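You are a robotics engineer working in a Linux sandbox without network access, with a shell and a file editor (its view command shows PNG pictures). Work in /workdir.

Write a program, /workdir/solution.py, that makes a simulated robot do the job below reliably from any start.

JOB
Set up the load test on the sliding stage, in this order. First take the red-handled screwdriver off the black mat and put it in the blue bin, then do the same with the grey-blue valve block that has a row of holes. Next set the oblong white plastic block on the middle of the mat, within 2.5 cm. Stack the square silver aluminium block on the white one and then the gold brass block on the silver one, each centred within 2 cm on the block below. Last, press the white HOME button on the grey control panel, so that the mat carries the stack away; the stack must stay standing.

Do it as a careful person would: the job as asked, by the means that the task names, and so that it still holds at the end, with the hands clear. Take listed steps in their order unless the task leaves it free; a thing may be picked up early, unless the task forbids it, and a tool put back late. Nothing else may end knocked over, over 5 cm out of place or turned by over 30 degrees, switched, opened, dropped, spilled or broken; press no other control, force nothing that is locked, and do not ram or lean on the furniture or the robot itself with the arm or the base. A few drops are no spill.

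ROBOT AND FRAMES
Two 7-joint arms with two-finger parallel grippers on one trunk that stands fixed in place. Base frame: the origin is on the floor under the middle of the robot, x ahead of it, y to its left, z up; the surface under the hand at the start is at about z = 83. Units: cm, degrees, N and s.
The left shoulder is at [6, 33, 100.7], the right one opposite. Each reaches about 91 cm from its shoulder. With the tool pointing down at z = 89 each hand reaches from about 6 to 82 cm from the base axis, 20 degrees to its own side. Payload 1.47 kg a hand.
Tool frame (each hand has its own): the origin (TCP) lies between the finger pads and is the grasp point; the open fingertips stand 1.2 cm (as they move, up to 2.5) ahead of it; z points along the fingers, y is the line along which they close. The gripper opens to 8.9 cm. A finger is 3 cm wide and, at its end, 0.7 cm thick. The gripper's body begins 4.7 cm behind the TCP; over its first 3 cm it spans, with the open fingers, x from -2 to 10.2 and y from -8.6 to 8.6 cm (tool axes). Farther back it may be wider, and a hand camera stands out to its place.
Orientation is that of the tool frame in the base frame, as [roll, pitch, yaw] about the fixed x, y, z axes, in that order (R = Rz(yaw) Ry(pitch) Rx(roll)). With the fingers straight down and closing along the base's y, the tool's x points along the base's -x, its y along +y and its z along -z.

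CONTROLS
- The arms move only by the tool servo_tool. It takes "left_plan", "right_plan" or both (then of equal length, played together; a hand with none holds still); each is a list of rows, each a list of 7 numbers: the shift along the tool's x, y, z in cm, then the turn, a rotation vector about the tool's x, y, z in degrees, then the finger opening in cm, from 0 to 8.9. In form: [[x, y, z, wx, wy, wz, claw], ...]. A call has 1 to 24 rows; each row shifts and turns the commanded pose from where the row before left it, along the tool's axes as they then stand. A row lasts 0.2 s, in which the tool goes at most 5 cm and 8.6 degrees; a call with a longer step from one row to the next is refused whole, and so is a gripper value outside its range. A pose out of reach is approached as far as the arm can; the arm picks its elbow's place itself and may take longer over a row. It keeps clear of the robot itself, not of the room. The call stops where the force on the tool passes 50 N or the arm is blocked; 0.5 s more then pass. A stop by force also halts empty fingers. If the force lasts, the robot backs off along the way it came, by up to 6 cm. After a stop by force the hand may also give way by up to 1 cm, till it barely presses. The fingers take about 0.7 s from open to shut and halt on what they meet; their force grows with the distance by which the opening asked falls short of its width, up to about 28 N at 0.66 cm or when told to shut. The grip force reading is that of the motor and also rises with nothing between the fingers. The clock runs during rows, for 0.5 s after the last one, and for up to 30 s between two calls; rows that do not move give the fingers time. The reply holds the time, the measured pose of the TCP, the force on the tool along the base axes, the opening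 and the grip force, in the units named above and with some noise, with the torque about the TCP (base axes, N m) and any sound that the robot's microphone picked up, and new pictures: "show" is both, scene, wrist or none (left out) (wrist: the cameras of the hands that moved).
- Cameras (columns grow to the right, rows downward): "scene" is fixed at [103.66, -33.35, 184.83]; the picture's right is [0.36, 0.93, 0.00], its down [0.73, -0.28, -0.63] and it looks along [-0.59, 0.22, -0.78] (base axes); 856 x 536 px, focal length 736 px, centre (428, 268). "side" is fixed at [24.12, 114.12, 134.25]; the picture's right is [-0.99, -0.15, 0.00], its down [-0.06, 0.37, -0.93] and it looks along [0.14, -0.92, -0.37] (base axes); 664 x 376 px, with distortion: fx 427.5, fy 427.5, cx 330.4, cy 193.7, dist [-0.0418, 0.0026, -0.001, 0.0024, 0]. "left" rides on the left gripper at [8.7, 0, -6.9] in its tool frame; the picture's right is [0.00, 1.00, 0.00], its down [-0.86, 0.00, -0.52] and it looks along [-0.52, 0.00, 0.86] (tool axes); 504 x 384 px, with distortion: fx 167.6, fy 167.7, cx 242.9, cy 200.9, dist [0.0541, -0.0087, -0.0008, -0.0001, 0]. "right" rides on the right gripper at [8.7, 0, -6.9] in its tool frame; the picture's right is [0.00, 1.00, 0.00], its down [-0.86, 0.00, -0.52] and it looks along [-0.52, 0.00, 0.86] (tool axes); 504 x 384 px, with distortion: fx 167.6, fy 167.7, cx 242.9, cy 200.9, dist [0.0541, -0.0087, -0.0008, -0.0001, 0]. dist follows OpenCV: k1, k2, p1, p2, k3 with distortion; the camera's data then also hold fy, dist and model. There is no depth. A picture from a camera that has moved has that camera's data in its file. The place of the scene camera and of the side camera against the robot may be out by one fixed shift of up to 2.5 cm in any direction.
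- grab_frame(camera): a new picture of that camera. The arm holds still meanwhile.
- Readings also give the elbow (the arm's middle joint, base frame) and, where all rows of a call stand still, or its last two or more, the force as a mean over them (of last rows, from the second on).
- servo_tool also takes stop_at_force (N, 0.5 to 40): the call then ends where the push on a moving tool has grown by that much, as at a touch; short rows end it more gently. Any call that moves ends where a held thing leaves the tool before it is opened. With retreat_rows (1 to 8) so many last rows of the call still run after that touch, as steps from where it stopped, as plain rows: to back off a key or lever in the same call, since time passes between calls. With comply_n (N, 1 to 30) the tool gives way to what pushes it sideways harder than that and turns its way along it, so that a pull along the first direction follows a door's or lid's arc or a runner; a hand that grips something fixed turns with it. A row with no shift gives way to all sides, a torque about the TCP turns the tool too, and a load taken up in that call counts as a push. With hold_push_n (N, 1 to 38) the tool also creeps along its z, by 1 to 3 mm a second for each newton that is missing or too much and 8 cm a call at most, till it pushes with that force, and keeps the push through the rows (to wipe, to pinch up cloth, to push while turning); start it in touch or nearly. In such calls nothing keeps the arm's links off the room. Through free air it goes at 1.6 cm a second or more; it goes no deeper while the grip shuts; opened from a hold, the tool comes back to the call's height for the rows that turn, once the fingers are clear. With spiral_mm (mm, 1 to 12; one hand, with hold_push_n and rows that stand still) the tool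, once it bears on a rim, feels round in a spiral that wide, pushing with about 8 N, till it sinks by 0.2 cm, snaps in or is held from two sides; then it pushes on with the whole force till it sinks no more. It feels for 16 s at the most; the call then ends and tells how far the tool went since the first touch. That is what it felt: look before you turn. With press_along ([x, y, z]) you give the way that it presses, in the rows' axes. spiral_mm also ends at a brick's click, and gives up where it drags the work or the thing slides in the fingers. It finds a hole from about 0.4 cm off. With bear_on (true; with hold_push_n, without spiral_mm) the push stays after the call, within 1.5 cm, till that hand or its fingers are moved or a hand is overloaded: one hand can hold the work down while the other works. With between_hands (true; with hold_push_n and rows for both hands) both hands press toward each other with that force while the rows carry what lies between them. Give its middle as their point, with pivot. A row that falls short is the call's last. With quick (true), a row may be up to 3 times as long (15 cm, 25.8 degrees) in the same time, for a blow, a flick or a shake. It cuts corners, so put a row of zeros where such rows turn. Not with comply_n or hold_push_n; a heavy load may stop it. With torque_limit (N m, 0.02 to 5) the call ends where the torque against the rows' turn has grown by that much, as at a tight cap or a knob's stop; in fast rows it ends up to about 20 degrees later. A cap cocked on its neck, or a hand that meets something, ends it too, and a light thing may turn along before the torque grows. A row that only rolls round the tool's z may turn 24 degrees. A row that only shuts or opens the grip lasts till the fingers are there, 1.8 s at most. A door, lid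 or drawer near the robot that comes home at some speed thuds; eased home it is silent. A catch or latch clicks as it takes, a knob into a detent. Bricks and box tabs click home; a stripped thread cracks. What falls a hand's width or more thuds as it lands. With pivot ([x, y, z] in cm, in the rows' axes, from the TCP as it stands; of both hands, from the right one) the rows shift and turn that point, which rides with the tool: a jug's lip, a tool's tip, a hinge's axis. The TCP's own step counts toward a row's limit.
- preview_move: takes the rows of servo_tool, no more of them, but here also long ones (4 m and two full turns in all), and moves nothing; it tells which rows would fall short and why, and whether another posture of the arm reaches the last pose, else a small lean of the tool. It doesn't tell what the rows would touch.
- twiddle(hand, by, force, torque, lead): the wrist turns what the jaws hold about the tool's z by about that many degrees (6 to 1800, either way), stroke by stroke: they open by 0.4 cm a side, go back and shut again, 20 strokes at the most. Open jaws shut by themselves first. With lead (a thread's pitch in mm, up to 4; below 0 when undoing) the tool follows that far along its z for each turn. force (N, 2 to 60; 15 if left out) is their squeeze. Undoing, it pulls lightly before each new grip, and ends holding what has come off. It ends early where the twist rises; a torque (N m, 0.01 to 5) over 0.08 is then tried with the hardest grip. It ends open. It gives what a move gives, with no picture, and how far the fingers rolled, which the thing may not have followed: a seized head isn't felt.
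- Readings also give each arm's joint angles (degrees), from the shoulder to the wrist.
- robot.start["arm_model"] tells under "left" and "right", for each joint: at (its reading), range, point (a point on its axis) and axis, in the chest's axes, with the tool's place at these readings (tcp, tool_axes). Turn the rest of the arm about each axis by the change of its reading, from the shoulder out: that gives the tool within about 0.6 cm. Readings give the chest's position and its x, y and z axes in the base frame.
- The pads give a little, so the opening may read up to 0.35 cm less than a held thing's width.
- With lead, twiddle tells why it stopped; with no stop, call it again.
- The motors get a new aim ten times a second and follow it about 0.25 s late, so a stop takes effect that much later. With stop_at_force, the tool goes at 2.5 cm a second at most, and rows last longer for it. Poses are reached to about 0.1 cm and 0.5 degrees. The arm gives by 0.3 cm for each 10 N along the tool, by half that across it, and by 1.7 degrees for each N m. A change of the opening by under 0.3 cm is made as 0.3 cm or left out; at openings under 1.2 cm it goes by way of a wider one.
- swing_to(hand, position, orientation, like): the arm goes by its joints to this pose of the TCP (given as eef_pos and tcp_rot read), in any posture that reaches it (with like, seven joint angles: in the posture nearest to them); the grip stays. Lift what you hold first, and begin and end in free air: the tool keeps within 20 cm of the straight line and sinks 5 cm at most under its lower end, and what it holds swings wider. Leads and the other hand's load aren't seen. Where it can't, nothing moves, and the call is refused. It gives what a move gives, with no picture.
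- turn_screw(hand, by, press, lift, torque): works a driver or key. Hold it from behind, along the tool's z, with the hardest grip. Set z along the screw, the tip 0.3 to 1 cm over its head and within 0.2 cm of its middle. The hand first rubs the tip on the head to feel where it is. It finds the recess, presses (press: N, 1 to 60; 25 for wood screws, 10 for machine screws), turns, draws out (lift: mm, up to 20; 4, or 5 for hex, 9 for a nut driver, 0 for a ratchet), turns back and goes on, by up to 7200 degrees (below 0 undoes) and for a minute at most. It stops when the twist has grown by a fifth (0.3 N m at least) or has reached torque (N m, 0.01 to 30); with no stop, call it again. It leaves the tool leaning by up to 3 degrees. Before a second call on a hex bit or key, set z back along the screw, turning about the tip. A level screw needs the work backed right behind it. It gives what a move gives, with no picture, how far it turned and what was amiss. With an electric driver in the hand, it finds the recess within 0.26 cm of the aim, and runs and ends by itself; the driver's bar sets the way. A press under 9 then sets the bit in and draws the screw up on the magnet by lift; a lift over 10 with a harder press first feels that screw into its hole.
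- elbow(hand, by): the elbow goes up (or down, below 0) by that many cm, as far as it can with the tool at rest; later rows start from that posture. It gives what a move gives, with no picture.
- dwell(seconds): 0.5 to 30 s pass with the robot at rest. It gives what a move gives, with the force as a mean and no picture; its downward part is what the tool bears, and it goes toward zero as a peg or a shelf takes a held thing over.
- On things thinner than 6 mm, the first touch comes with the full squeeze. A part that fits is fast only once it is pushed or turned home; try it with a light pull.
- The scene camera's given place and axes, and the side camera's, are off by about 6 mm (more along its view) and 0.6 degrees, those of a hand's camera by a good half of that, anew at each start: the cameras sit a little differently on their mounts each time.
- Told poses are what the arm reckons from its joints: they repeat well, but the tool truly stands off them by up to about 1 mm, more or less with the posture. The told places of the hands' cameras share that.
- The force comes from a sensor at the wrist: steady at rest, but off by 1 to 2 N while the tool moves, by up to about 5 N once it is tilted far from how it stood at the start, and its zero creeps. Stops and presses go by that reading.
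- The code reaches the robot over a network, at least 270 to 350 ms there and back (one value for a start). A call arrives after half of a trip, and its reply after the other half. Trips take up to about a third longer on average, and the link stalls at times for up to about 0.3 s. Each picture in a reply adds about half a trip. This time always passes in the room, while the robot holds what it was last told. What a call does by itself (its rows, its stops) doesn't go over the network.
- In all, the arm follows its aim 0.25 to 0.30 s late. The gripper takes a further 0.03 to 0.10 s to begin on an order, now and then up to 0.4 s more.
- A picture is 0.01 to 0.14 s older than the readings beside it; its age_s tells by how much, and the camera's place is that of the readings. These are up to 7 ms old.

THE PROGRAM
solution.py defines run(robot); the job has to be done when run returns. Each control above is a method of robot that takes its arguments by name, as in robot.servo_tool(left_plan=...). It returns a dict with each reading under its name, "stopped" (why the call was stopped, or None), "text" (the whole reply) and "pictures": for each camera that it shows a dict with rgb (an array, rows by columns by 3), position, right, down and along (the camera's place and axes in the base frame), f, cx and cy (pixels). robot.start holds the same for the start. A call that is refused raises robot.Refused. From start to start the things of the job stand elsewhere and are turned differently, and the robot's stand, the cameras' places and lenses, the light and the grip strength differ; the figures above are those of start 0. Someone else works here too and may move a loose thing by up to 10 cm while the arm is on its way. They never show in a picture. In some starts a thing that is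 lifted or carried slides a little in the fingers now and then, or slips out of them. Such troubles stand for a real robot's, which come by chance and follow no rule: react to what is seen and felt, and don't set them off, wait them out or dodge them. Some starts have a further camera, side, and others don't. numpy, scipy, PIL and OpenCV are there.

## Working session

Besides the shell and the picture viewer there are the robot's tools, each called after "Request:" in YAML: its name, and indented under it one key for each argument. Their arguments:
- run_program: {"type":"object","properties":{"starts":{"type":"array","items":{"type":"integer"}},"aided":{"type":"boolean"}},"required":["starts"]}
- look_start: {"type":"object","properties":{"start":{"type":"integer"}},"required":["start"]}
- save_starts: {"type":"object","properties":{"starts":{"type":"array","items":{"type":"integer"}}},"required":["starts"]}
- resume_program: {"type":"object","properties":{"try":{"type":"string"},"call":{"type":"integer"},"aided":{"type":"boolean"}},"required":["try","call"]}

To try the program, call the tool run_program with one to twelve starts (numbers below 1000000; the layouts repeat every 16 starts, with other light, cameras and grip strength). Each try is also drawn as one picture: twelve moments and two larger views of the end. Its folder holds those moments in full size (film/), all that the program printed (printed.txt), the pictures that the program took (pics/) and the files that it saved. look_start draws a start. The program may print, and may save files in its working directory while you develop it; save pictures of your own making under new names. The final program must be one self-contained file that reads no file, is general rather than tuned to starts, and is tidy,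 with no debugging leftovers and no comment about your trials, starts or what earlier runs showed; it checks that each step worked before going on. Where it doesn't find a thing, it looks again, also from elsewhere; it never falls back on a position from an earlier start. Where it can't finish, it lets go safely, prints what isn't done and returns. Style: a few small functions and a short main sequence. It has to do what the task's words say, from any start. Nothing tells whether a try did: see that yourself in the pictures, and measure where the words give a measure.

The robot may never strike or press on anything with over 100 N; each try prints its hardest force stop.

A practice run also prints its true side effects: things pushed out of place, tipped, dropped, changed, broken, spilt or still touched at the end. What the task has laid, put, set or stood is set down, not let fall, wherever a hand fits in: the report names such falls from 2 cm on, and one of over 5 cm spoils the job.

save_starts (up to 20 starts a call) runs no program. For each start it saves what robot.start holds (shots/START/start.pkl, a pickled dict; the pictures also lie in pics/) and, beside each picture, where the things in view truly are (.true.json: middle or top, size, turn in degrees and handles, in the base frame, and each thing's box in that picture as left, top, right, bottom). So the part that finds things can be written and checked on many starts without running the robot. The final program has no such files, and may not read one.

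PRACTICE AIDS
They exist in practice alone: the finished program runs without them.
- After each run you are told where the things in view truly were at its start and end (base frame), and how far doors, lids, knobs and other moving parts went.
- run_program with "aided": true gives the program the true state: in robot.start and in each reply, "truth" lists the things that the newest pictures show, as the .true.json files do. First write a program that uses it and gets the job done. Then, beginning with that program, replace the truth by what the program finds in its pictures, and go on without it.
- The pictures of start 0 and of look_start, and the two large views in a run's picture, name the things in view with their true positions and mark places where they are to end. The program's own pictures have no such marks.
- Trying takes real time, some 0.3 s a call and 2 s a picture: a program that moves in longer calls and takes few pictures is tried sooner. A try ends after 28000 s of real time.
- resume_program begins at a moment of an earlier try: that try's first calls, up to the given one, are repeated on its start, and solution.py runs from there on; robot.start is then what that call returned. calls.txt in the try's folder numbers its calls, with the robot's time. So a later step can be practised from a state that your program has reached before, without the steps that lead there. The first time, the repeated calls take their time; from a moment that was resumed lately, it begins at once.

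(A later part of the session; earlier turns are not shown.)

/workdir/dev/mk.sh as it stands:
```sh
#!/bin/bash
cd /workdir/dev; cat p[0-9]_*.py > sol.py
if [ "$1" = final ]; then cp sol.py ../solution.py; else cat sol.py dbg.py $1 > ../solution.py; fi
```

View /workdir/runs/020_start704/film.png

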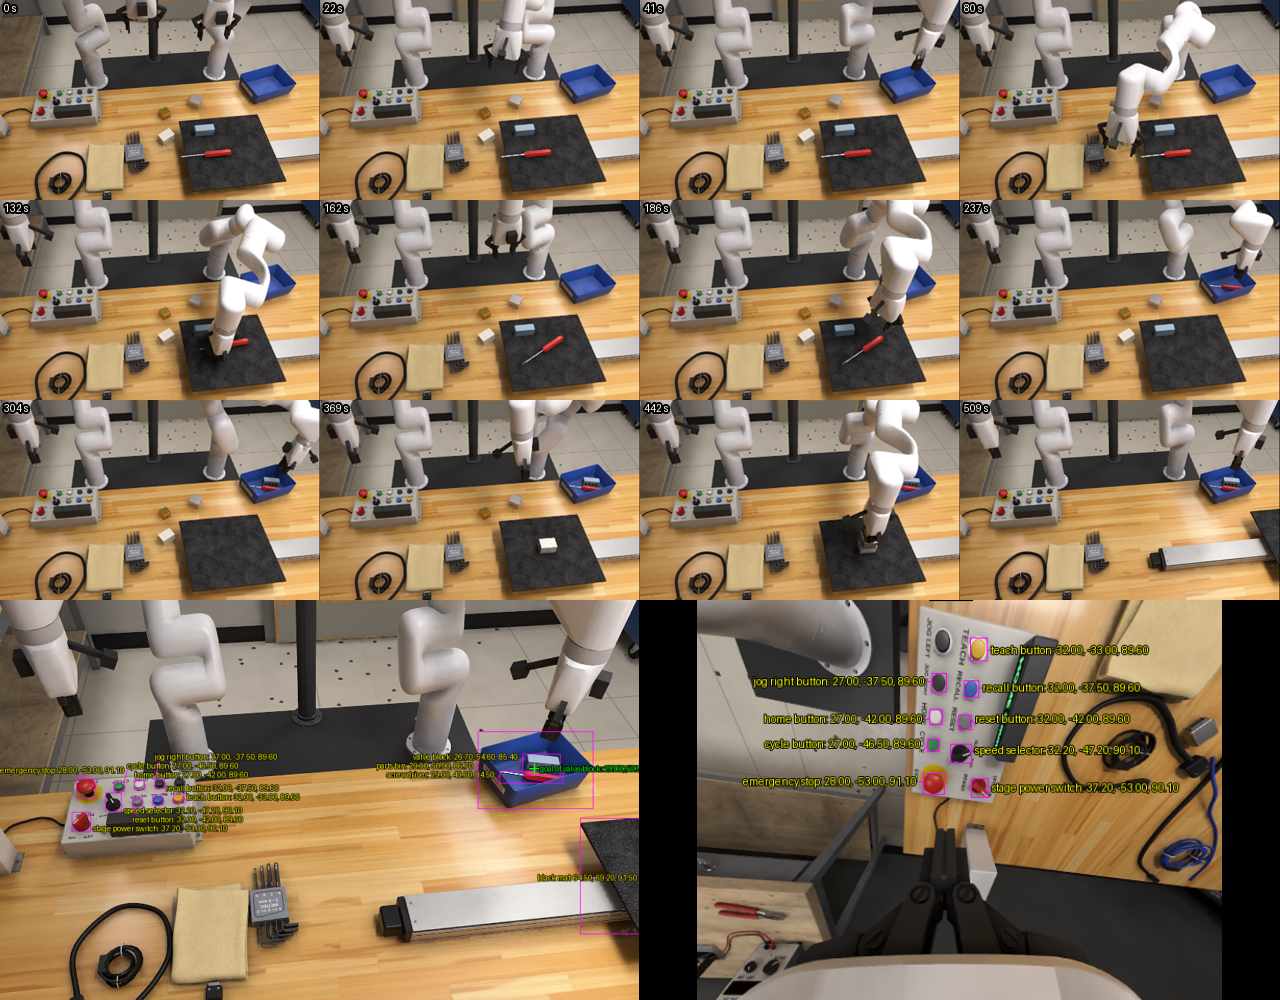

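```bash
cd /workdir; for s in 704 708; do cut -c1-170 runs/020_start$s/calls.txt | sed -n 22,46p; ls runs/020_start$s/pics | grep png | sed -n 14,24p | tr '\n' ' '; echo; done; cat dev/common.py
```

```text
22 65.0 s servo_tool
23 70.9 s servo_tool
24 72.0 s servo_tool
25 80.2 s servo_tool
26 81.3 s servo_tool
27 82.4 s servo_tool
28 116.0 s servo_tool
29 117.1 s servo_tool
30 124.5 s servo_tool
31 125.6 s servo_tool
32 132.2 s servo_tool
33 134.5 s servo_tool
34 137.0 s servo_tool
35 139.5 s servo_tool
36 141.2 s servo_tool
37 145.7 s servo_tool
38 146.8 s servo_tool
39 153.0 s servo_tool
40 154.0 s servo_tool
41 162.0 s servo_tool
42 163.1 s servo_tool
43 175.8 s servo_tool
44 176.8 s servo_tool
45 185.9 s servo_tool
46 187.0 s servo_tool
032_left.png 036_left.png 039_left.png 042_left.png 051_left.png 054_left.png 057_left.png 060_left.png 063_left.png 065_left.png 073_left.png 
22 65.9 s servo_tool
23 72.3 s servo_tool
24 73.3 s servo_tool
25 81.3 s servo_tool
26 85.3 s servo_tool
27 86.4 s servo_tool
28 119.0 s servo_tool
29 120.0 s servo_tool
30 128.3 s servo_tool
31 129.3 s servo_tool
32 136.0 s servo_tool
33 138.1 s servo_tool
34 139.9 s servo_tool
35 142.3 s servo_tool
36 144.0 s servo_tool
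37 149.0 s servo_tool
38 150.0 s servo_tool
39 156.6 s servo_tool
40 157.6 s servo_tool
41 166.8 s servo_tool
42 167.8 s servo_tool
43 168.9 s servo_tool
44 181.2 s servo_tool
45 182.3 s servo_tool
46 190.2 s servo_tool
031_left.png 035_left.png 039_left.png 042_left.png 051_left.png 054_left.png 058_left.png 061_left.png 063_left.png 072_left.png 079_left.png 
import pickle, json, glob, numpy as np, cv2
def load(s):
    d=pickle.load(open(f'/workdir/shots/{s}/start.pkl','rb'))
    T={}
    for f in sorted(glob.glob(f'/workdir/shots/{s}/pics/*.true.json')):
        for t in json.load(open(f))['things']: T.setdefault(t['name'],t)
    return d,T
def save(name,rgb): cv2.imwrite('/workdir/dev/'+name,np.ascontiguousarray(rgb[...,::-1]))
def grid(ims,n):
    h=max(i.shape[0] for i in ims); w=max(i.shape[1] for i in ims)
    ims=[np.pad(i,((0,h-i.shape[0]),(0,w-i.shape[1]),(0,0))) for i in ims]
    while len(ims)%n: ims.append(np.zeros_like(ims[0]))
    return np.vstack([np.hstack(ims[i:i+n]) for i in range(0,len(ims),n)])
```

```bash
cd /workdir/dev && ./mk.sh final && awk 'length>120' ../solution.py | wc -l && diff final_v1.py ../solution.py
```

```text
0
33c33
< WOOD = np.array([1.3, 1, 0.58])
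---
> WOOD = np.array([1.37, 1, 0.515])
38c38
<     "valve": lambda L, a, b: (b < 0) & (a < 1) & (L > 35),
---
>     "valve": lambda L, a, b: (a + b < 1) & (a < 1) & (L > 35),
336c336
<     """Gains for red, green and blue that give the wooden bench its true colour."""
---
>     """Gains for red, green and blue that give the wooden bench its true colour where it has least glare."""
339,340c339,341
<     wooden = (red < 0.98) & (green > 0.7 * np.percentile(green, 80)) & (blue < 0.78 * green)
<     gains = WOOD / np.median(rgb[wooden], axis=0)
---
>     wood = rgb[(red < 0.98) & (green > 0.7 * np.percentile(green, 80)) & (blue < 0.78 * green)]
>     glare = wood[:, 2] / wood[:, 0]
>     gains = WOOD / np.median(wood[glare < np.percentile(glare, 35)], axis=0)
```

Request:
run_program:
  starts: [715,717,718,719,720,722,723,725,727,728,729,732]
  aided: false

```text
start 715: the program ran to its end; ended at 423 s after 122 calls; force stops 0; side effects: none; picture: runs/022_start715/film.png
truly, at the start (base frame, cm): screwdriver middle [71.5, 16.2, 92.6], turned -90.0 degrees; parts bin middle [37.6, 52.2, 86.7], turned -77.0 degrees; valve block middle [61.5, 18.2, 93.5], turned -90.0 degrees; nylon test block middle [51.7, -18.8, 85.0], turned -26.0 degrees; black mat top [69.5, 26.2, 91.5], turned -90.0 degrees; aluminium test block middle [42.2, 7.8, 85.0], turned -61.0 degrees; brass test block middle [56.1, 3.3, 84.7], turned 81.0 degrees; home button middle [32.0, -37.0, 89.6], slid to -0.0 (shut 0.0, open 0.4); teach button middle [37.0, -28.0, 89.6], slid to -0.0 (shut 0.0, open 0.4); jog left button middle [32.0, -28.0, 89.6], slid to -0.0 (shut 0.0, open 0.4); recall button middle [37.0, -32.5, 89.6], slid to -0.0 (shut 0.0, open 0.4);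 jog right button middle [32.0, -32.5, 89.6], slid to -0.0 (shut 0.0, open 0.4); reset button middle [37.0, -37.0, 89.6], slid to -0.0 (shut 0.0, open 0.4); 8 mm hex key middle [60.5, -6.0, 83.8], turned -88.0 degrees; speed selector middle [37.2, -42.2, 90.1], turned to 0.0 degrees (shut 0.0, open 60.0); cycle button middle [32.0, -41.5, 89.6], slid to -0.0 (shut 0.0, open 0.4)
truly, at the end (base frame, cm): screwdriver middle [38.2, 51.6, 84.4], turned -16.0 degrees; parts bin middle [37.6, 52.3, 86.7], turned -77.0 degrees; valve block middle [41.0, 52.7, 86.1], turned -98.0 degrees; nylon test block middle [69.7, 74.7, 93.5], turned -1.0 degrees; black mat top [69.5, 74.2, 91.5], turned -90.0 degrees; aluminium test block middle [69.8, 74.6, 97.5], turned -89.0 degrees; brass test block middle [69.9, 74.5, 101.2], turned 0.0 degrees; home button middle [32.0, -37.0, 89.6], slid to -0.0 (shut 0.0, open 0.4); emergency stop middle [33.0, -48.0, 91.1], slid to 0.0 (shut 0.0, open 0.8); cycle button middle [32.0, -41.5, 89.6], slid to -0.0 (shut 0.0, open 0.4); speed selector middle [37.2, -42.2, 90.1], turned to 0.0 degrees (shut 0.0, open 60.0); stage power switch middle [42.2, -48.0, 90.1], turned to 60.0 degrees (shut 0.0, open 60.0); reset button middle [37.0, -37.0, 89.6], slid to -0.0 (shut 0.0, open 0.4); jog right button middle [32.0, -32.5, 89.6], slid to -0.0 (shut 0.0, open 0.4); recall button middle [37.0, -32.5, 89.6], slid to -0.0 (shut 0.0, open 0.4); stage control panel plug middle [41.7, -69.0, 93.0], turned -90.0 degrees
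truly, parts that move: home button slides from 0 (shut) to 4 (open) mm: -0 at the start, -0 to 3.3 on the way, -0 at the end; teach button slides from 0 (shut) to 4 (open) mm: -0 at the start, -0 to -0 on the way, -0 at the end; jog left button slides from 0 (shut) to 4 (open) mm: -0 at the start, -0 to -0 on the way, -0 at the end; recall button slides from 0 (shut) to 4 (open) mm: -0 at the start, -0 to -0 on the way, -0 at the end; jog right button slides from 0 (shut) to 4 (open) mm: -0 at the start, -0 to -0 on the way, -0 at the end; reset button slides from 0 (shut) to 4 (open) mm: -0 at the start, -0 to -0 on the way, -0 at the end; speed selector turns from 0 (shut) to 60 (open) degrees: 0 at the start, 0 to 0 on the way, 0 at the end; cycle button slides from 0 (shut) to 4 (open) mm: -0 at the start, -0 to -0 on the way, -0 at the end

start 717: the program ran to its end; ended at 422 s after 123 calls; force stops 0; side effects: none; picture: runs/022_start717/film.png
truly, at the start (base frame, cm): screwdriver middle [66.5, 21.2, 92.6], turned -90.0 degrees; parts bin middle [30.0, 47.2, 86.7], turned -37.0 degrees; valve block middle [56.5, 23.2, 93.5], turned -90.0 degrees; nylon test block middle [30.9, -15.2, 85.0], turned -90.0 degrees; black mat top [64.5, 31.2, 91.5], turned -90.0 degrees; aluminium test block middle [37.7, 2.6, 85.0], turned 64.0 degrees; brass test block middle [65.8, 9.6, 84.7], turned -71.0 degrees; home button middle [27.0, -32.0, 89.6], slid to -0.0 (shut 0.0, open 0.4); teach button middle [32.0, -23.0, 89.6], slid to -0.0 (shut 0.0, open 0.4); jog left button middle [27.0, -23.0, 89.6], slid to -0.0 (shut 0.0, open 0.4); recall button middle [32.0, -27.5, 89.6], slid to -0.0 (shut 0.0, open 0.4); jog right button middle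 [27.0, -27.5, 89.6], slid to -0.0 (shut 0.0, open 0.4); reset button middle [32.0, -32.0, 89.6], slid to -0.0 (shut 0.0, open 0.4); speed selector middle [32.2, -37.2, 90.1], turned to 0.0 degrees (shut 0.0, open 60.0); cycle button middle [27.0, -36.5, 89.6], slid to -0.0 (shut 0.0, open 0.4); hex key holder middle [58.4, -4.6, 84.2], turned -88.0 degrees
truly, at the end (base frame, cm): screwdriver middle [29.5, 47.2, 84.5], turned -157.0 degrees; parts bin middle [30.1, 47.1, 86.7], turned -38.0 degrees; valve block middle [29.0, 43.5, 85.4], turned -159.0 degrees; nylon test block middle [64.8, 79.4, 93.5], turned -90.0 degrees; black mat top [64.5, 79.2, 91.5], turned -90.0 degrees; aluminium test block middle [64.9, 79.1, 97.5], turned -1.0 degrees; brass test block middle [64.9, 78.8, 101.2], turned -90.0 degrees; home button middle [27.0, -32.0, 89.6], slid to -0.0 (shut 0.0, open 0.4); emergency stop middle [28.0, -43.0, 91.1], slid to 0.0 (shut 0.0, open 0.8); stage power switch middle [37.2, -43.0, 90.1], turned to 60.0 degrees (shut 0.0, open 60.0); speed selector middle [32.2, -37.2, 90.1], turned to 0.0 degrees (shut 0.0, open 60.0); stage control panel plug middle [36.8, -64.0, 93.0], turned -90.0 degrees; cycle button middle [27.0, -36.5, 89.6], slid to -0.0 (shut 0.0, open 0.4); reset button middle [32.0, -32.0, 89.6], slid to -0.0 (shut 0.0, open 0.4); stage control panel cord middle [32.1, -57.8, 84.4]; recall button middle [32.0, -27.5, 89.6], slid to -0.0 (shut 0.0, open 0.4)
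truly, parts that move: home button slides from 0 (shut) to 4 (open) mm: -0 at the start, -0 to 3.4 on the way, -0 at the end; teach button slides from 0 (shut) to 4 (open) mm: -0 at the start, -0 to -0 on the way, -0 at the end; jog left button slides from 0 (shut) to 4 (open) mm: -0 at the start, -0 to -0 on the way, -0 at the end; recall button slides from 0 (shut) to 4 (open) mm: -0 at the start, -0 to -0 on the way, -0 at the end; jog right button slides from 0 (shut) to 4 (open) mm: -0 at the start, -0 to -0 on the way, -0 at the end; reset button slides from 0 (shut) to 4 (open) mm: -0 at the start, -0 to -0 on the way, -0 at the end; speed selector turns from 0 (shut) to 60 (open) degrees: 0 at the start, 0 to 0 on the way, 0 at the end; cycle button slides from 0 (shut) to 4 (open) mm: -0 at the start, -0 to -0 on the way, -0 at the end

start 718: the program ran to its end; ended at 524 s after 140 calls; force stops 0; side effects: none; picture: runs/022_start718/film.png
truly, at the start (base frame, cm): screwdriver middle [66.5, 16.2, 92.6], turned -90.0 degrees; parts bin middle [29.5, 44.5, 86.7], turned -178.0 degrees; valve block middle [56.5, 18.2, 93.5], turned -90.0 degrees; nylon test block middle [43.8, -14.8, 85.0], turned 2.0 degrees; black mat top [64.5, 26.2, 91.5], turned -90.0 degrees; aluminium test block middle [31.0, 21.0, 85.0], turned -124.0 degrees; brass test block middle [53.7, 1.2, 84.7], turned -127.0 degrees; home button middle [27.0, -37.0, 89.6], slid to -0.0 (shut 0.0, open 0.4); teach button middle [32.0, -28.0, 89.6], slid to -0.0 (shut 0.0, open 0.4); jog left button middle [27.0, -28.0, 89.6], slid to -0.0 (shut 0.0, open 0.4); recall button middle [32.0, -32.5, 89.6], slid to -0.0 (shut 0.0, open 0.4); jog right button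 middle [27.0, -32.5, 89.6], slid to -0.0 (shut 0.0, open 0.4); reset button middle [32.0, -37.0, 89.6], slid to -0.0 (shut 0.0, open 0.4); 8 mm hex key middle [55.5, -6.0, 83.8], turned -88.0 degrees; hex key holder middle [58.4, -9.6, 84.2], turned -88.0 degrees; 7 mm hex key middle [56.0, -6.9, 83.8], turned -88.0 degrees
truly, at the end (base frame, cm): screwdriver middle [29.5, 44.6, 84.5], turned -115.0 degrees; parts bin middle [30.0, 44.5, 86.7], turned -179.0 degrees; valve block middle [31.8, 39.8, 85.4], turned -124.0 degrees; nylon test block middle [64.6, 74.8, 93.5], turned 90.0 degrees; black mat top [64.5, 74.2, 91.5], turned -90.0 degrees; aluminium test block middle [64.8, 74.9, 97.5], turned 0.0 degrees; brass test block middle [65.1, 74.7, 101.2], turned -180.0 degrees; home button middle [27.0, -37.0, 89.6], slid to -0.0 (shut 0.0, open 0.4); emergency stop middle [28.0, -48.0, 91.1], slid to 0.0 (shut 0.0, open 0.8); speed selector middle [32.2, -42.2, 90.1], turned to 0.0 degrees (shut 0.0, open 60.0); stage power switch middle [37.2, -48.0, 90.1], turned to 60.0 degrees (shut 0.0, open 60.0); cycle button middle [27.0, -41.5, 89.6], slid to -0.0 (shut 0.0, open 0.4); reset button middle [32.0, -37.0, 89.6], slid to -0.0 (shut 0.0, open 0.4); recall button middle [32.0, -32.5, 89.6], slid to -0.0 (shut 0.0, open 0.4); jog right button middle [27.0, -32.5, 89.6], slid to -0.0 (shut 0.0, open 0.4); stage control panel plug middle [36.8, -69.0, 93.0], turned -90.0 degrees
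truly, parts that move: home button slides from 0 (shut) to 4 (open) mm: -0 at the start, -0 to 3.3 on the way, -0 at the end; teach button slides from 0 (shut) to 4 (open) mm: -0 at the start, -0 to -0 on the way, -0 at the end; jog left button slides from 0 (shut) to 4 (open) mm: -0 at the start, -0 to -0 on the way, -0 at the end; recall button slides from 0 (shut) to 4 (open) mm: -0 at the start, -0 to -0 on the way, -0 at the end; jog right button slides from 0 (shut) to 4 (open) mm: -0 at the start, -0 to -0 on the way, -0 at the end; reset button slides from 0 (shut) to 4 (open) mm: -0 at the start, -0 to -0 on the way, -0 at the end; speed selector turns from 0 (shut) to 60 (open) degrees: 0 at the start, 0 to 0 on the way, 0 at the end; cycle button slides from 0 (shut) to 4 (open) mm: -0 at the start, -0 to -0 on the way, -0 at the end
Looking again: the hand met something

start 719: the program ran to its end; ended at 428 s after 123 calls; force stops 0; side effects: none; picture: runs/022_start719/film.png
truly, at the start (base frame, cm): screwdriver middle [66.5, 16.2, 92.6], turned -90.0 degrees; parts bin middle [30.8, 44.1, 86.7], turned 24.0 degrees; valve block middle [56.5, 18.2, 93.5], turned -90.0 degrees; nylon test block middle [31.6, 1.0, 85.0], turned -64.0 degrees; black mat top [64.5, 26.2, 91.5], turned -90.0 degrees; aluminium test block middle [48.2, 12.3, 85.0], turned 108.0 degrees; brass test block middle [41.9, -0.6, 84.7], turned 34.0 degrees; home button middle [27.0, -37.0, 89.6], slid to -0.0 (shut 0.0, open 0.4); teach button middle [32.0, -28.0, 89.6], slid to -0.0 (shut 0.0, open 0.4); jog left button middle [27.0, -28.0, 89.6], slid to -0.0 (shut 0.0, open 0.4); recall button middle [32.0, -32.5, 89.6], slid to -0.0 (shut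 0.0, open 0.4); jog right button middle [27.0, -32.5, 89.6], slid to -0.0 (shut 0.0, open 0.4); reset button middle [32.0, -37.0, 89.6], slid to -0.0 (shut 0.0, open 0.4); 8 mm hex key middle [55.5, -6.0, 83.8], turned -88.0 degrees; hex key holder middle [58.4, -9.6, 84.2], turned -88.0 degrees; 7 mm hex key middle [56.0, -6.9, 83.8], turned -88.0 degrees
truly, at the end (base frame, cm): screwdriver middle [30.7, 43.2, 84.5], turned -96.0 degrees; parts bin middle [31.0, 44.1, 86.7], turned 24.0 degrees; valve block middle [32.3, 40.7, 86.3], turned -7.0 degrees; nylon test block middle [64.8, 74.2, 93.5], turned -90.0 degrees; black mat top [64.5, 74.2, 91.5], turned -90.0 degrees; aluminium test block middle [64.9, 73.7, 97.5], turned 180.0 degrees; brass test block middle [64.9, 73.3, 101.2], turned 90.0 degrees; home button middle [27.0, -37.0, 89.6], slid to -0.0 (shut 0.0, open 0.4); emergency stop middle [28.0, -48.0, 91.1], slid to 0.0 (shut 0.0, open 0.8); speed selector middle [32.2, -42.2, 90.1], turned to 0.0 degrees (shut 0.0, open 60.0); stage power switch middle [37.2, -48.0, 90.1], turned to 60.0 degrees (shut 0.0, open 60.0); cycle button middle [27.0, -41.5, 89.6], slid to -0.0 (shut 0.0, open 0.4); reset button middle [32.0, -37.0, 89.6], slid to -0.0 (shut 0.0, open 0.4); recall button middle [32.0, -32.5, 89.6], slid to -0.0 (shut 0.0, open 0.4); jog right button middle [27.0, -32.5, 89.6], slid to -0.0 (shut 0.0, open 0.4); stage control panel plug middle [36.7, -69.0, 93.0], turned -90.0 degrees
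truly, parts that move: home button slides from 0 (shut) to 4 (open) mm: -0 at the start, -0 to 3.3 on the way, -0 at the end; teach button slides from 0 (shut) to 4 (open) mm: -0 at the start, -0 to -0 on the way, -0 at the end; jog left button slides from 0 (shut) to 4 (open) mm: -0 at the start, -0 to -0 on the way, -0 at the end; recall button slides from 0 (shut) to 4 (open) mm: -0 at the start, -0 to -0 on the way, -0 at the end; jog right button slides from 0 (shut) to 4 (open) mm: -0 at the start, -0 to -0 on the way, -0 at the end; reset button slides from 0 (shut) to 4 (open) mm: -0 at the start, -0 to -0 on the way, -0 at the end; speed selector turns from 0 (shut) to 60 (open) degrees: 0 at the start, 0 to 0 on the way, 0 at the end; cycle button slides from 0 (shut) to 4 (open) mm: -0 at the start, -0 to -0 on the way, -0 at the end

start 720: the program ran to its end; ended at 454 s after 130 calls; force stops 0; side effects: none; picture: runs/022_start720/film.png
truly, at the start (base frame, cm): screwdriver middle [66.5, 11.2, 92.6], turned -90.0 degrees; parts bin middle [29.0, 50.9, 86.7], turned 14.0 degrees; valve block middle [56.5, 13.2, 93.5], turned -90.0 degrees; nylon test block middle [52.6, -1.0, 85.0], turned -61.0 degrees; black mat top [64.5, 21.2, 91.5], turned -90.0 degrees; aluminium test block middle [34.9, 15.1, 85.0], turned 56.0 degrees; brass test block middle [40.0, 0.1, 84.7], turned 115.0 degrees; home button middle [27.0, -42.0, 89.6], slid to -0.0 (shut 0.0, open 0.4); teach button middle [32.0, -33.0, 89.6], slid to -0.0 (shut 0.0, open 0.4); jog left button middle [27.0, -33.0, 89.6], slid to -0.0 (shut 0.0, open 0.4); recall button middle [32.0, -37.5, 89.6], slid to -0.0 (shut 0.0, open 0.4); jog right button middle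 [27.0, -37.5, 89.6], slid to -0.0 (shut 0.0, open 0.4); 8 mm hex key middle [55.5, -11.0, 83.8], turned -88.0 degrees; hex key holder middle [58.4, -14.6, 84.2], turned -88.0 degrees; 7 mm hex key middle [56.0, -11.9, 83.8], turned -88.0 degrees; 4 mm hex key middle [58.9, -11.4, 84.8], turned -88.0 degrees
truly, at the end (base frame, cm): screwdriver middle [29.0, 50.1, 84.5], turned -106.0 degrees; parts bin middle [29.1, 50.9, 86.7], turned 14.0 degrees; valve block middle [26.5, 55.1, 85.4], turned -103.0 degrees; nylon test block middle [64.7, 69.3, 93.5], turned -90.0 degrees; black mat top [64.5, 69.2, 91.5], turned -90.0 degrees; aluminium test block middle [64.7, 69.0, 97.5], turned 0.0 degrees; brass test block middle [64.8, 68.5, 101.2], turned 180.0 degrees; home button middle [27.0, -42.0, 89.6], slid to -0.0 (shut 0.0, open 0.4); emergency stop middle [28.0, -53.0, 91.1], slid to 0.0 (shut 0.0, open 0.8); speed selector middle [32.2, -47.2, 90.1], turned to 0.0 degrees (shut 0.0, open 60.0); cycle button middle [27.0, -46.5, 89.6], slid to -0.0 (shut 0.0, open 0.4); reset button middle [32.0, -42.0, 89.6], slid to -0.0 (shut 0.0, open 0.4); stage power switch middle [37.2, -53.0, 90.1], turned to 60.0 degrees (shut 0.0, open 60.0); recall button middle [32.0, -37.5, 89.6], slid to -0.0 (shut 0.0, open 0.4); jog right button middle [27.0, -37.5, 89.6], slid to -0.0 (shut 0.0, open 0.4); teach button middle [32.0, -33.0, 89.6], slid to -0.0 (shut 0.0, open 0.4)
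truly, parts that move: home button slides from 0 (shut) to 4 (open) mm: -0 at the start, -0 to 3.3 on the way, -0 at the end; teach button slides from 0 (shut) to 4 (open) mm: -0 at the start, -0 to -0 on the way, -0 at the end; jog left button slides from 0 (shut) to 4 (open) mm: -0 at the start, -0 to -0 on the way, -0 at the end; recall button slides from 0 (shut) to 4 (open) mm: -0 at the start, -0 to -0 on the way, -0 at the end; jog right button slides from 0 (shut) to 4 (open) mm: -0 at the start, -0 to -0 on the way, -0 at the end; reset button slides from 0 (shut) to 4 (open) mm: -0 at the start, -0 to -0 on the way, -0 at the end; speed selector turns from 0 (shut) to 60 (open) degrees: 0 at the start, 0 to 0 on the way, 0 at the end; cycle button slides from 0 (shut) to 4 (open) mm: -0 at the start, -0 to -0 on the way, -0 at the end

start 722: the program ran to its end; ended at 497 s after 136 calls; force stops 0; side effects: none; picture: runs/022_start722/film.png
truly, at the start (base frame, cm): screwdriver middle [71.5, 16.2, 92.6], turned -90.0 degrees; parts bin middle [49.5, 52.3, 86.7], turned 121.0 degrees; valve block middle [61.5, 18.2, 93.5], turned -90.0 degrees; nylon test block middle [46.8, 5.0, 85.0], turned 101.0 degrees; black mat top [69.5, 26.2, 91.5], turned -90.0 degrees; aluminium test block middle [53.4, 24.5, 85.0], turned -158.0 degrees; brass test block middle [60.8, 7.8, 84.7], turned 61.0 degrees; home button middle [32.0, -37.0, 89.6], slid to -0.0 (shut 0.0, open 0.4); jog left button middle [32.0, -28.0, 89.6], slid to -0.0 (shut 0.0, open 0.4); teach button middle [37.0, -28.0, 89.6], slid to -0.0 (shut 0.0, open 0.4)
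truly, at the end (base frame, cm): screwdriver middle [49.6, 52.2, 84.5], turned -122.0 degrees; parts bin middle [49.4, 52.4, 86.7], turned 121.0 degrees; valve block middle [45.4, 51.8, 85.4], turned -117.0 degrees; nylon test block middle [69.3, 74.2, 93.5], turned 90.0 degrees; black mat top [69.5, 74.2, 91.5], turned -90.0 degrees; aluminium test block middle [69.1, 74.1, 97.5], turned 89.0 degrees; brass test block middle [68.9, 74.1, 101.2], turned 0.0 degrees; home button middle [32.0, -37.0, 89.6], slid to -0.0 (shut 0.0, open 0.4); emergency stop middle [33.0, -48.0, 91.1], slid to 0.0 (shut 0.0, open 0.8); cycle button middle [32.0, -41.5, 89.6], slid to -0.0 (shut 0.0, open 0.4); speed selector middle [37.2, -42.2, 90.1], turned to 0.0 degrees (shut 0.0, open 60.0); stage power switch middle [42.2, -48.0, 90.1], turned to 60.0 degrees (shut 0.0, open 60.0); reset button middle [37.0, -37.0, 89.6], slid to -0.0 (shut 0.0, open 0.4); jog right button middle [32.0, -32.5, 89.6], slid to -0.0 (shut 0.0, open 0.4); recall button middle [37.0, -32.5, 89.6], slid to -0.0 (shut 0.0, open 0.4); stage control panel plug middle [41.7, -69.0, 93.0], turned -90.0 degrees
truly, parts that move: home button slides from 0 (shut) to 4 (open) mm: -0 at the start, -0 to 3.3 on the way, -0 at the end; jog left button slides from 0 (shut) to 4 (open) mm: -0 at the start, -0 to -0 on the way, -0 at the end; teach button slides from 0 (shut) to 4 (open) mm: -0 at the start, -0 to -0 on the way, -0 at the end; recall button slides from 0 (shut) to 4 (open) mm: -0 at the start, -0 to -0 on the way, -0 at the end; reset button slides from 0 (shut) to 4 (open) mm: -0 at the start, -0 to -0 on the way, -0 at the end; jog right button slides from 0 (shut) to 4 (open) mm: -0 at the start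, -0 to -0 on the way, -0 at the end; speed selector turns from 0 (shut) to 60 (open) degrees: 0 at the start, 0 to 0 on the way, 0 at the end; cycle button slides from 0 (shut) to 4 (open) mm: -0 at the start, -0 to -0 on the way, -0 at the end
Looking again: the fingers did not close on the screwdriver

start 723: the program ran to its end; ended at 549 s after 141 calls; force stops 0; side effects: none; picture: runs/022_start723/film.png
truly, at the start (base frame, cm): screwdriver middle [66.5, 16.2, 92.6], turned -90.0 degrees; parts bin middle [33.7, 50.4, 86.7], turned 63.0 degrees; valve block middle [56.5, 18.2, 93.5], turned -90.0 degrees; nylon test block middle [42.7, -12.0, 85.0], turned 46.0 degrees; black mat top [64.5, 26.2, 91.5], turned -90.0 degrees; aluminium test block middle [55.6, 27.5, 85.0], turned -86.0 degrees; brass test block middle [34.0, -7.7, 84.7], turned 35.0 degrees; home button middle [27.0, -37.0, 89.6], slid to -0.0 (shut 0.0, open 0.4); teach button middle [32.0, -28.0, 89.6], slid to -0.0 (shut 0.0, open 0.4); jog left button middle [27.0, -28.0, 89.6], slid to -0.0 (shut 0.0, open 0.4); recall button middle [32.0, -32.5, 89.6], slid to -0.0 (shut 0.0, open 0.4); jog right button middle [27.0, -32.5, 89.6], slid to -0.0 (shut 0.0, open 0.4); reset button middle [32.0, -37.0, 89.6], slid to -0.0 (shut 0.0, open 0.4); 8 mm hex key middle [55.5, -6.0, 83.8], turned -88.0 degrees; hex key holder middle [58.4, -9.6, 84.2], turned -88.0 degrees; 7 mm hex key middle [56.0, -6.9, 83.8], turned -88.0 degrees
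truly, at the end (base frame, cm): screwdriver middle [34.2, 50.2, 84.5], turned 1.0 degrees; parts bin middle [33.7, 50.3, 86.7], turned 63.0 degrees; valve block middle [37.5, 47.7, 85.4], turned -165.0 degrees; nylon test block middle [64.7, 73.9, 93.5], turned 90.0 degrees; black mat top [64.5, 74.2, 91.5], turned -90.0 degrees; aluminium test block middle [64.7, 73.6, 97.5], turned -89.0 degrees; brass test block middle [65.0, 73.5, 101.2], turned 1.0 degrees; home button middle [27.0, -37.0, 89.6], slid to -0.0 (shut 0.0, open 0.4); emergency stop middle [28.0, -48.0, 91.1], slid to 0.0 (shut 0.0, open 0.8); speed selector middle [32.2, -42.2, 90.1], turned to 0.0 degrees (shut 0.0, open 60.0); stage power switch middle [37.2, -48.0, 90.1], turned to 60.0 degrees (shut 0.0, open 60.0); cycle button middle [27.0, -41.5, 89.6], slid to -0.0 (shut 0.0, open 0.4); reset button middle [32.0, -37.0, 89.6], slid to -0.0 (shut 0.0, open 0.4); recall button middle [32.0, -32.5, 89.6], slid to -0.0 (shut 0.0, open 0.4); jog right button middle [27.0, -32.5, 89.6], slid to -0.0 (shut 0.0, open 0.4); stage control panel plug middle [36.8, -69.0, 93.0], turned -90.0 degrees
truly, parts that move: home button slides from 0 (shut) to 4 (open) mm: -0 at the start, -0 to 3.3 on the way, -0 at the end; teach button slides from 0 (shut) to 4 (open) mm: -0 at the start, -0 to -0 on the way, -0 at the end; jog left button slides from 0 (shut) to 4 (open) mm: -0 at the start, -0 to -0 on the way, -0 at the end; recall button slides from 0 (shut) to 4 (open) mm: -0 at the start, -0 to -0 on the way, -0 at the end; jog right button slides from 0 (shut) to 4 (open) mm: -0 at the start, -0 to -0 on the way, -0 at the end; reset button slides from 0 (shut) to 4 (open) mm: -0 at the start,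 -0 to -0 on the way, -0 at the end; speed selector turns from 0 (shut) to 60 (open) degrees: 0 at the start, 0 to 0 on the way, 0 at the end; cycle button slides from 0 (shut) to 4 (open) mm: -0 at the start, -0 to -0 on the way, -0 at the end

start 725: the program ran to its end; ended at 837 s after 225 calls; force stops 0; side effects: none; picture: runs/022_start725/film.png
truly, at the start (base frame, cm): screwdriver middle [66.5, 11.2, 92.6], turned -90.0 degrees; parts bin middle [48.6, 39.1, 86.7], turned 1.0 degrees; valve block middle [56.5, 13.2, 93.5], turned -90.0 degrees; nylon test block middle [30.4, -4.4, 85.0], turned 143.0 degrees; black mat top [64.5, 21.2, 91.5], turned -90.0 degrees; aluminium test block middle [34.0, 15.2, 85.0], turned -7.0 degrees; brass test block middle [47.5, 3.1, 84.7], turned 89.0 degrees; home button middle [27.0, -42.0, 89.6], slid to -0.0 (shut 0.0, open 0.4); teach button middle [32.0, -33.0, 89.6], slid to -0.0 (shut 0.0, open 0.4); jog left button middle [27.0, -33.0, 89.6], slid to -0.0 (shut 0.0, open 0.4); recall button middle [32.0, -37.5, 89.6], slid to -0.0 (shut 0.0, open 0.4); jog right button middle [27.0, -37.5, 89.6], slid to -0.0 (shut 0.0, open 0.4); 8 mm hex key middle [55.5, -11.0, 83.8], turned -88.0 degrees; reset button middle [32.0, -42.0, 89.6], slid to -0.0 (shut 0.0, open 0.4); hex key holder middle [58.4, -14.6, 84.2], turned -88.0 degrees; 7 mm hex key middle [56.0, -11.9, 83.8], turned -88.0 degrees
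truly, at the end (base frame, cm): screwdriver middle [47.7, 38.5, 84.5], turned -109.0 degrees; parts bin middle [48.6, 39.1, 86.7], turned 1.0 degrees; valve block middle [46.6, 44.0, 85.4], turned -107.0 degrees; nylon test block middle [64.9, 69.2, 93.5], turned -89.0 degrees; black mat top [64.5, 69.2, 91.5], turned -90.0 degrees; aluminium test block middle [65.0, 69.0, 97.5], turned -90.0 degrees; brass test block middle [65.1, 68.8, 101.2], turned -180.0 degrees; home button middle [27.0, -42.0, 89.6], slid to -0.0 (shut 0.0, open 0.4); emergency stop middle [28.0, -53.0, 91.1], slid to 0.0 (shut 0.0, open 0.8); speed selector middle [32.2, -47.2, 90.1], turned to 0.0 degrees (shut 0.0, open 60.0); cycle button middle [27.0, -46.5, 89.6], slid to -0.0 (shut 0.0, open 0.4); reset button middle [32.0, -42.0, 89.6], slid to -0.0 (shut 0.0, open 0.4); stage power switch middle [37.2, -53.0, 90.1], turned to 60.0 degrees (shut 0.0, open 60.0); recall button middle [32.0, -37.5, 89.6], slid to -0.0 (shut 0.0, open 0.4); jog right button middle [27.0, -37.5, 89.6], slid to -0.0 (shut 0.0, open 0.4); teach button middle [32.0, -33.0, 89.6], slid to -0.0 (shut 0.0, open 0.4)
truly, parts that move: home button slides from 0 (shut) to 4 (open) mm: -0 at the start, -0 to 3.3 on the way, -0 at the end; teach button slides from 0 (shut) to 4 (open) mm: -0 at the start, -0 to -0 on the way, -0 at the end; jog left button slides from 0 (shut) to 4 (open) mm: -0 at the start, -0 to -0 on the way, -0 at the end; recall button slides from 0 (shut) to 4 (open) mm: -0 at the start, -0 to -0 on the way, -0 at the end; jog right button slides from 0 (shut) to 4 (open) mm: -0 at the start, -0 to -0 on the way, -0 at the end; reset button slides from 0 (shut) to 4 (open) mm: -0 at the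 start, -0 to -0 on the way, -0 at the end; speed selector turns from 0 (shut) to 60 (open) degrees: 0 at the start, 0 to 0 on the way, 0 at the end; cycle button slides from 0 (shut) to 4 (open) mm: -0 at the start, -0 to -0 on the way, -0 at the end
Looking again: the valve did not come to rest where it should
Looking again: the valve did not come to rest where it should
Looking again: the valve did not come to rest where it should
Looking again: the valve did not come to rest where it should

start 727: the program ran to its end; ended at 524 s after 145 calls; force stops 0; side effects: none; picture: runs/022_start727/film.png
truly, at the start (base frame, cm): screwdriver middle [66.5, 16.2, 92.6], turned -90.0 degrees; parts bin middle [43.3, 41.4, 86.7], turned -84.0 degrees; valve block middle [56.5, 18.2, 93.5], turned -90.0 degrees; nylon test block middle [42.1, -21.7, 85.0], turned -56.0 degrees; black mat top [64.5, 26.2, 91.5], turned -90.0 degrees; aluminium test block middle [49.7, 12.8, 85.0], turned -160.0 degrees; brass test block middle [30.4, -7.3, 84.7], turned -121.0 degrees; home button middle [27.0, -37.0, 89.6], slid to -0.0 (shut 0.0, open 0.4); teach button middle [32.0, -28.0, 89.6], slid to -0.0 (shut 0.0, open 0.4); jog left button middle [27.0, -28.0, 89.6], slid to -0.0 (shut 0.0, open 0.4); recall button middle [32.0, -32.5, 89.6], slid to -0.0 (shut 0.0, open 0.4); jog right button middle [27.0, -32.5, 89.6], slid to -0.0 (shut 0.0, open 0.4); reset button middle [32.0, -37.0, 89.6], slid to -0.0 (shut 0.0, open 0.4); speed selector middle [32.2, -42.2, 90.1], turned to 0.0 degrees (shut 0.0, open 60.0); cycle button middle [27.0, -41.5, 89.6], slid to -0.0 (shut 0.0, open 0.4); linear stage middle [64.8, 56.4, 86.7], turned -90.0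 degrees
truly, at the end (base frame, cm): screwdriver middle [43.3, 43.6, 84.5], turned 32.0 degrees; parts bin middle [43.3, 41.4, 86.7], turned -84.0 degrees; valve block middle [43.5, 39.5, 85.4], turned -147.0 degrees; nylon test block middle [65.0, 74.5, 93.5], turned -90.0 degrees; black mat top [64.5, 74.2, 91.5], turned -90.0 degrees; aluminium test block middle [65.1, 74.2, 97.5], turned -90.0 degrees; brass test block middle [65.4, 74.1, 101.2], turned -90.0 degrees; home button middle [27.0, -37.0, 89.6], slid to -0.0 (shut 0.0, open 0.4); emergency stop middle [28.0, -48.0, 91.1], slid to 0.0 (shut 0.0, open 0.8); speed selector middle [32.2, -42.2, 90.1], turned to 0.0 degrees (shut 0.0, open 60.0); stage power switch middle [37.2, -48.0, 90.1], turned to 60.0 degrees (shut 0.0, open 60.0); cycle button middle [27.0, -41.5, 89.6], slid to -0.0 (shut 0.0, open 0.4); reset button middle [32.0, -37.0, 89.6], slid to -0.0 (shut 0.0, open 0.4); recall button middle [32.0, -32.5, 89.6], slid to -0.0 (shut 0.0, open 0.4); jog right button middle [27.0, -32.5, 89.6], slid to -0.0 (shut 0.0, open 0.4); stage control panel plug middle [36.8, -69.0, 93.0], turned -90.0 degrees
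truly, parts that move: home button slides from 0 (shut) to 4 (open) mm: -0 at the start, -0 to 3.3 on the way, -0 at the end; teach button slides from 0 (shut) to 4 (open) mm: -0 at the start, -0 to -0 on the way, -0 at the end; jog left button slides from 0 (shut) to 4 (open) mm: -0 at the start, -0 to -0 on the way, -0 at the end; recall button slides from 0 (shut) to 4 (open) mm: -0 at the start, -0 to -0 on the way, -0 at the end; jog right button slides from 0 (shut) to 4 (open) mm: -0 at the start, -0 to -0 on the way, -0 at the end; reset button slides from 0 (shut) to 4 (open) mm: -0 at the start, -0 to -0 on the way, -0 at the end; speed selector turns from 0 (shut) to 60 (open) degrees: 0 at the start, 0 to 0 on the way, 0 at the end; cycle button slides from 0 (shut) to 4 (open) mm: -0 at the start, -0 to -0 on the way, -0 at the end
Looking again: the white slipped out of the fingers

start 728: the program ran to its end; ended at 508 s after 139 calls; force stops 0; side effects: none; picture: runs/022_start728/film.png
truly, at the start (base frame, cm): screwdriver middle [66.5, 16.2, 92.6], turned -90.0 degrees; parts bin middle [44.8, 27.8, 86.7], turned -108.0 degrees; valve block middle [56.5, 18.2, 93.5], turned -90.0 degrees; nylon test block middle [24.9, -15.4, 85.0], turned 50.0 degrees; black mat top [64.5, 26.2, 91.5], turned -90.0 degrees; aluminium test block middle [49.0, 5.2, 85.0], turned -59.0 degrees; brass test block middle [36.1, -17.6, 84.7], turned -121.0 degrees; home button middle [27.0, -37.0, 89.6], slid to -0.0 (shut 0.0, open 0.4); teach button middle [32.0, -28.0, 89.6], slid to -0.0 (shut 0.0, open 0.4); jog left button middle [27.0, -28.0, 89.6], slid to -0.0 (shut 0.0, open 0.4); recall button middle [32.0, -32.5, 89.6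], slid to -0.0 (shut 0.0, open 0.4); jog right button middle [27.0, -32.5, 89.6], slid to -0.0 (shut 0.0, open 0.4); reset button middle [32.0, -37.0, 89.6], slid to -0.0 (shut 0.0, open 0.4); speed selector middle [32.2, -42.2, 90.1], turned to 0.0 degrees (shut 0.0, open 60.0); cycle button middle [27.0, -41.5, 89.6], slid to -0.0 (shut 0.0, open 0.4); emergency stop middle [28.0, -48.0, 91.1], slid to 0.0 (shut 0.0, open 0.8)
truly, at the end (base frame, cm): screwdriver middle [45.9, 27.3, 84.5], turned -45.0 degrees; parts bin middle [44.8, 27.8, 86.7], turned -108.0 degrees; valve block middle [40.4, 27.5, 85.4], turned 138.0 degrees; nylon test block middle [64.6, 74.4, 93.5], turned 91.0 degrees; black mat top [64.5, 74.2, 91.5], turned -90.0 degrees; aluminium test block middle [64.3, 74.7, 97.5], turned 1.0 degrees; brass test block middle [64.2, 74.7, 101.2], turned -90.0 degrees; home button middle [27.0, -37.0, 89.6], slid to -0.0 (shut 0.0, open 0.4); emergency stop middle [28.0, -48.0, 91.1], slid to 0.0 (shut 0.0, open 0.8); speed selector middle [32.2, -42.2, 90.1], turned to 0.0 degrees (shut 0.0, open 60.0); stage power switch middle [37.2, -48.0, 90.1], turned to 60.0 degrees (shut 0.0, open 60.0); cycle button middle [27.0, -41.5, 89.6], slid to -0.0 (shut 0.0, open 0.4); reset button middle [32.0, -37.0, 89.6], slid to -0.0 (shut 0.0, open 0.4); recall button middle [32.0, -32.5, 89.6], slid to -0.0 (shut 0.0, open 0.4); jog right button middle [27.0, -32.5, 89.6], slid to -0.0 (shut 0.0, open 0.4); teach button middle [32.0, -28.0, 89.6], slid to -0.0 (shut 0.0, open 0.4)
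truly, parts that move: home button slides from 0 (shut) to 4 (open) mm: -0 at the start, -0 to 3.3 on the way, -0 at the end; teach button slides from 0 (shut) to 4 (open) mm: -0 at the start, -0 to -0 on the way, -0 at the end; jog left button slides from 0 (shut) to 4 (open) mm: -0 at the start, -0 to -0 on the way, -0 at the end; recall button slides from 0 (shut) to 4 (open) mm: -0 at the start, -0 to -0 on the way, -0 at the end; jog right button slides from 0 (shut) to 4 (open) mm: -0 at the start, -0 to -0 on the way, -0 at the end; reset button slides from 0 (shut) to 4 (open) mm: -0 at the start, -0 to -0 on the way, -0 at the end; speed selector turns from 0 (shut) to 60 (open) degrees: 0 at the start, 0 to 0 on the way, 0 at the end; cycle button slides from 0 (shut) to 4 (open) mm: -0 at the start, -0 to -0 on the way, -0 at the end
Looking again: the brass slipped out of the fingers

start 729: the program ran to its end; ended at 433 s after 123 calls; force stops 0; side effects: none; picture: runs/022_start729/film.png
truly, at the start (base frame, cm): screwdriver middle [71.5, 21.2, 92.6], turned -90.0 degrees; parts bin middle [49.9, 39.2, 86.7], turned 172.0 degrees; valve block middle [61.5, 23.2, 93.5], turned -90.0 degrees; nylon test block middle [28.2, -7.5, 85.0], turned 67.0 degrees; black mat top [69.5, 31.2, 91.5], turned -90.0 degrees; aluminium test block middle [48.6, 1.7, 85.0], turned 86.0 degrees; brass test block middle [57.9, 10.6, 84.7], turned -20.0 degrees; home button middle [32.0, -32.0, 89.6], slid to -0.0 (shut 0.0, open 0.4); jog left button middle [32.0, -23.0, 89.6], slid to -0.0 (shut 0.0, open 0.4); teach button middle [37.0, -23.0, 89.6], slid to -0.0 (shut 0.0, open 0.4); jog right button middle [32.0, -27.5, 89.6],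 slid to -0.0 (shut 0.0, open 0.4); recall button middle [37.0, -27.5, 89.6], slid to -0.0 (shut 0.0, open 0.4); reset button middle [37.0, -32.0, 89.6], slid to -0.0 (shut 0.0, open 0.4); cycle button middle [32.0, -36.5, 89.6], slid to -0.0 (shut 0.0, open 0.4); speed selector middle [37.2, -37.2, 90.1], turned to 0.0 degrees (shut 0.0, open 60.0)
truly, at the end (base frame, cm): screwdriver middle [50.6, 39.8, 84.5], turned 53.0 degrees; parts bin middle [49.9, 39.2, 86.7], turned 172.0 degrees; valve block middle [49.7, 44.3, 85.4], turned -157.0 degrees; nylon test block middle [69.9, 79.2, 93.5], turned 90.0 degrees; black mat top [69.5, 79.2, 91.5], turned -90.0 degrees; aluminium test block middle [70.1, 79.4, 97.5], turned 90.0 degrees; brass test block middle [69.9, 78.9, 101.2], turned -22.0 degrees; home button middle [32.0, -32.0, 89.6], slid to -0.0 (shut 0.0, open 0.4); emergency stop middle [33.0, -43.0, 91.1], slid to 0.0 (shut 0.0, open 0.8); cycle button middle [32.0, -36.5, 89.6], slid to -0.0 (shut 0.0, open 0.4); speed selector middle [37.2, -37.2, 90.1], turned to 0.0 degrees (shut 0.0, open 60.0); stage power switch middle [42.2, -43.0, 90.1], turned to 60.0 degrees (shut 0.0, open 60.0); stage control panel plug middle [41.7, -64.0, 93.0], turned -90.0 degrees; reset button middle [37.0, -32.0, 89.6], slid to -0.0 (shut 0.0, open 0.4); jog right button middle [32.0, -27.5, 89.6], slid to -0.0 (shut 0.0, open 0.4); stage control panel cord middle [37.1, -57.8, 84.4]
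truly, parts that move: home button slides from 0 (shut) to 4 (open) mm: -0 at the start, -0 to 3.3 on the way, -0 at the end; jog left button slides from 0 (shut) to 4 (open) mm: -0 at the start, -0 to -0 on the way, -0 at the end; teach button slides from 0 (shut) to 4 (open) mm: -0 at the start, -0 to -0 on the way, -0 at the end; jog right button slides from 0 (shut) to 4 (open) mm: -0 at the start, -0 to -0 on the way, -0 at the end; recall button slides from 0 (shut) to 4 (open) mm: -0 at the start, -0 to -0 on the way, -0 at the end; reset button slides from 0 (shut) to 4 (open) mm: -0 at the start, -0 to -0 on the way, -0 at the end; cycle button slides from 0 (shut) to 4 (open) mm: -0 at the start, -0 to -0 on the way, -0 at the end; speed selector turns from 0 (shut) to 60 (open) degrees: 0 at the start, 0 to 0 on the way, 0 at the end

start 732: the program ran to its end; ended at 461 s after 122 calls; force stops 0; side effects: none; picture: runs/022_start732/film.png
truly, at the start (base frame, cm): screwdriver middle [71.5, 11.2, 92.6], turned -90.0 degrees; parts bin middle [51.1, 42.3, 86.7], turned -136.0 degrees; valve block middle [61.5, 13.2, 93.5], turned -90.0 degrees; nylon test block middle [52.0, -28.6, 85.0], turned 12.0 degrees; black mat top [69.5, 21.2, 91.5], turned -90.0 degrees; aluminium test block middle [46.8, -8.8, 85.0], turned -146.0 degrees; brass test block middle [43.1, 12.1, 84.7], turned 76.0 degrees; home button middle [32.0, -42.0, 89.6], slid to -0.0 (shut 0.0, open 0.4); teach button middle [37.0, -33.0, 89.6], slid to -0.0 (shut 0.0, open 0.4); jog left button middle [32.0, -33.0, 89.6], slid to -0.0 (shut 0.0, open 0.4); recall button middle [37.0, -37.5, 89.6], slid to -0.0 (shut 0.0, open 0.4); jog right button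 middle [32.0, -37.5, 89.6], slid to -0.0 (shut 0.0, open 0.4); reset button middle [37.0, -42.0, 89.6], slid to -0.0 (shut 0.0, open 0.4)
truly, at the end (base frame, cm): screwdriver middle [52.7, 43.8, 84.5], turned -21.0 degrees; parts bin middle [51.1, 42.3, 86.7], turned -136.0 degrees; valve block middle [51.0, 40.5, 85.4], turned 163.0 degrees; nylon test block middle [69.4, 69.3, 93.5], turned 92.0 degrees; black mat top [69.5, 69.2, 91.5], turned -90.0 degrees; aluminium test block middle [69.7, 69.5, 97.5], turned 180.0 degrees; brass test block middle [70.0, 69.3, 101.2], turned 90.0 degrees; home button middle [32.0, -42.0, 89.6], slid to -0.0 (shut 0.0, open 0.4); emergency stop middle [33.0, -53.0, 91.1], slid to 0.0 (shut 0.0, open 0.8); cycle button middle [32.0, -46.5, 89.6], slid to -0.0 (shut 0.0, open 0.4); speed selector middle [37.2, -47.2, 90.1], turned to 0.0 degrees (shut 0.0, open 60.0); reset button middle [37.0, -42.0, 89.6], slid to -0.0 (shut 0.0, open 0.4); jog right button middle [32.0, -37.5, 89.6], slid to -0.0 (shut 0.0, open 0.4); stage power switch middle [42.2, -53.0, 90.1], turned to 60.0 degrees (shut 0.0, open 60.0); recall button middle [37.0, -37.5, 89.6], slid to -0.0 (shut 0.0, open 0.4); jog left button middle [32.0, -33.0, 89.6], slid to -0.0 (shut 0.0, open 0.4)
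truly, parts that move: home button slides from 0 (shut) to 4 (open) mm: -0 at the start, -0 to 3.3 on the way, -0 at the end; teach button slides from 0 (shut) to 4 (open) mm: -0 at the start, -0 to -0 on the way, -0 at the end; jog left button slides from 0 (shut) to 4 (open) mm: -0 at the start, -0 to -0 on the way, -0 at the end; recall button slides from 0 (shut) to 4 (open) mm: -0 at the start, -0 to -0 on the way, -0 at the end; jog right button slides from 0 (shut) to 4 (open) mm: -0 at the start, -0 to -0 on the way, -0 at the end; reset button slides from 0 (shut) to 4 (open) mm: -0 at the start, -0 to -0 on the way, -0 at the end; speed selector turns from 0 (shut) to 60 (open) degrees: 0 at the start, 0 to 0 on the way, 0 at the end; cycle button slides from 0 (shut) to 4 (open) mm: -0 at the start, -0 to -0 on the way, -0 at the end
```

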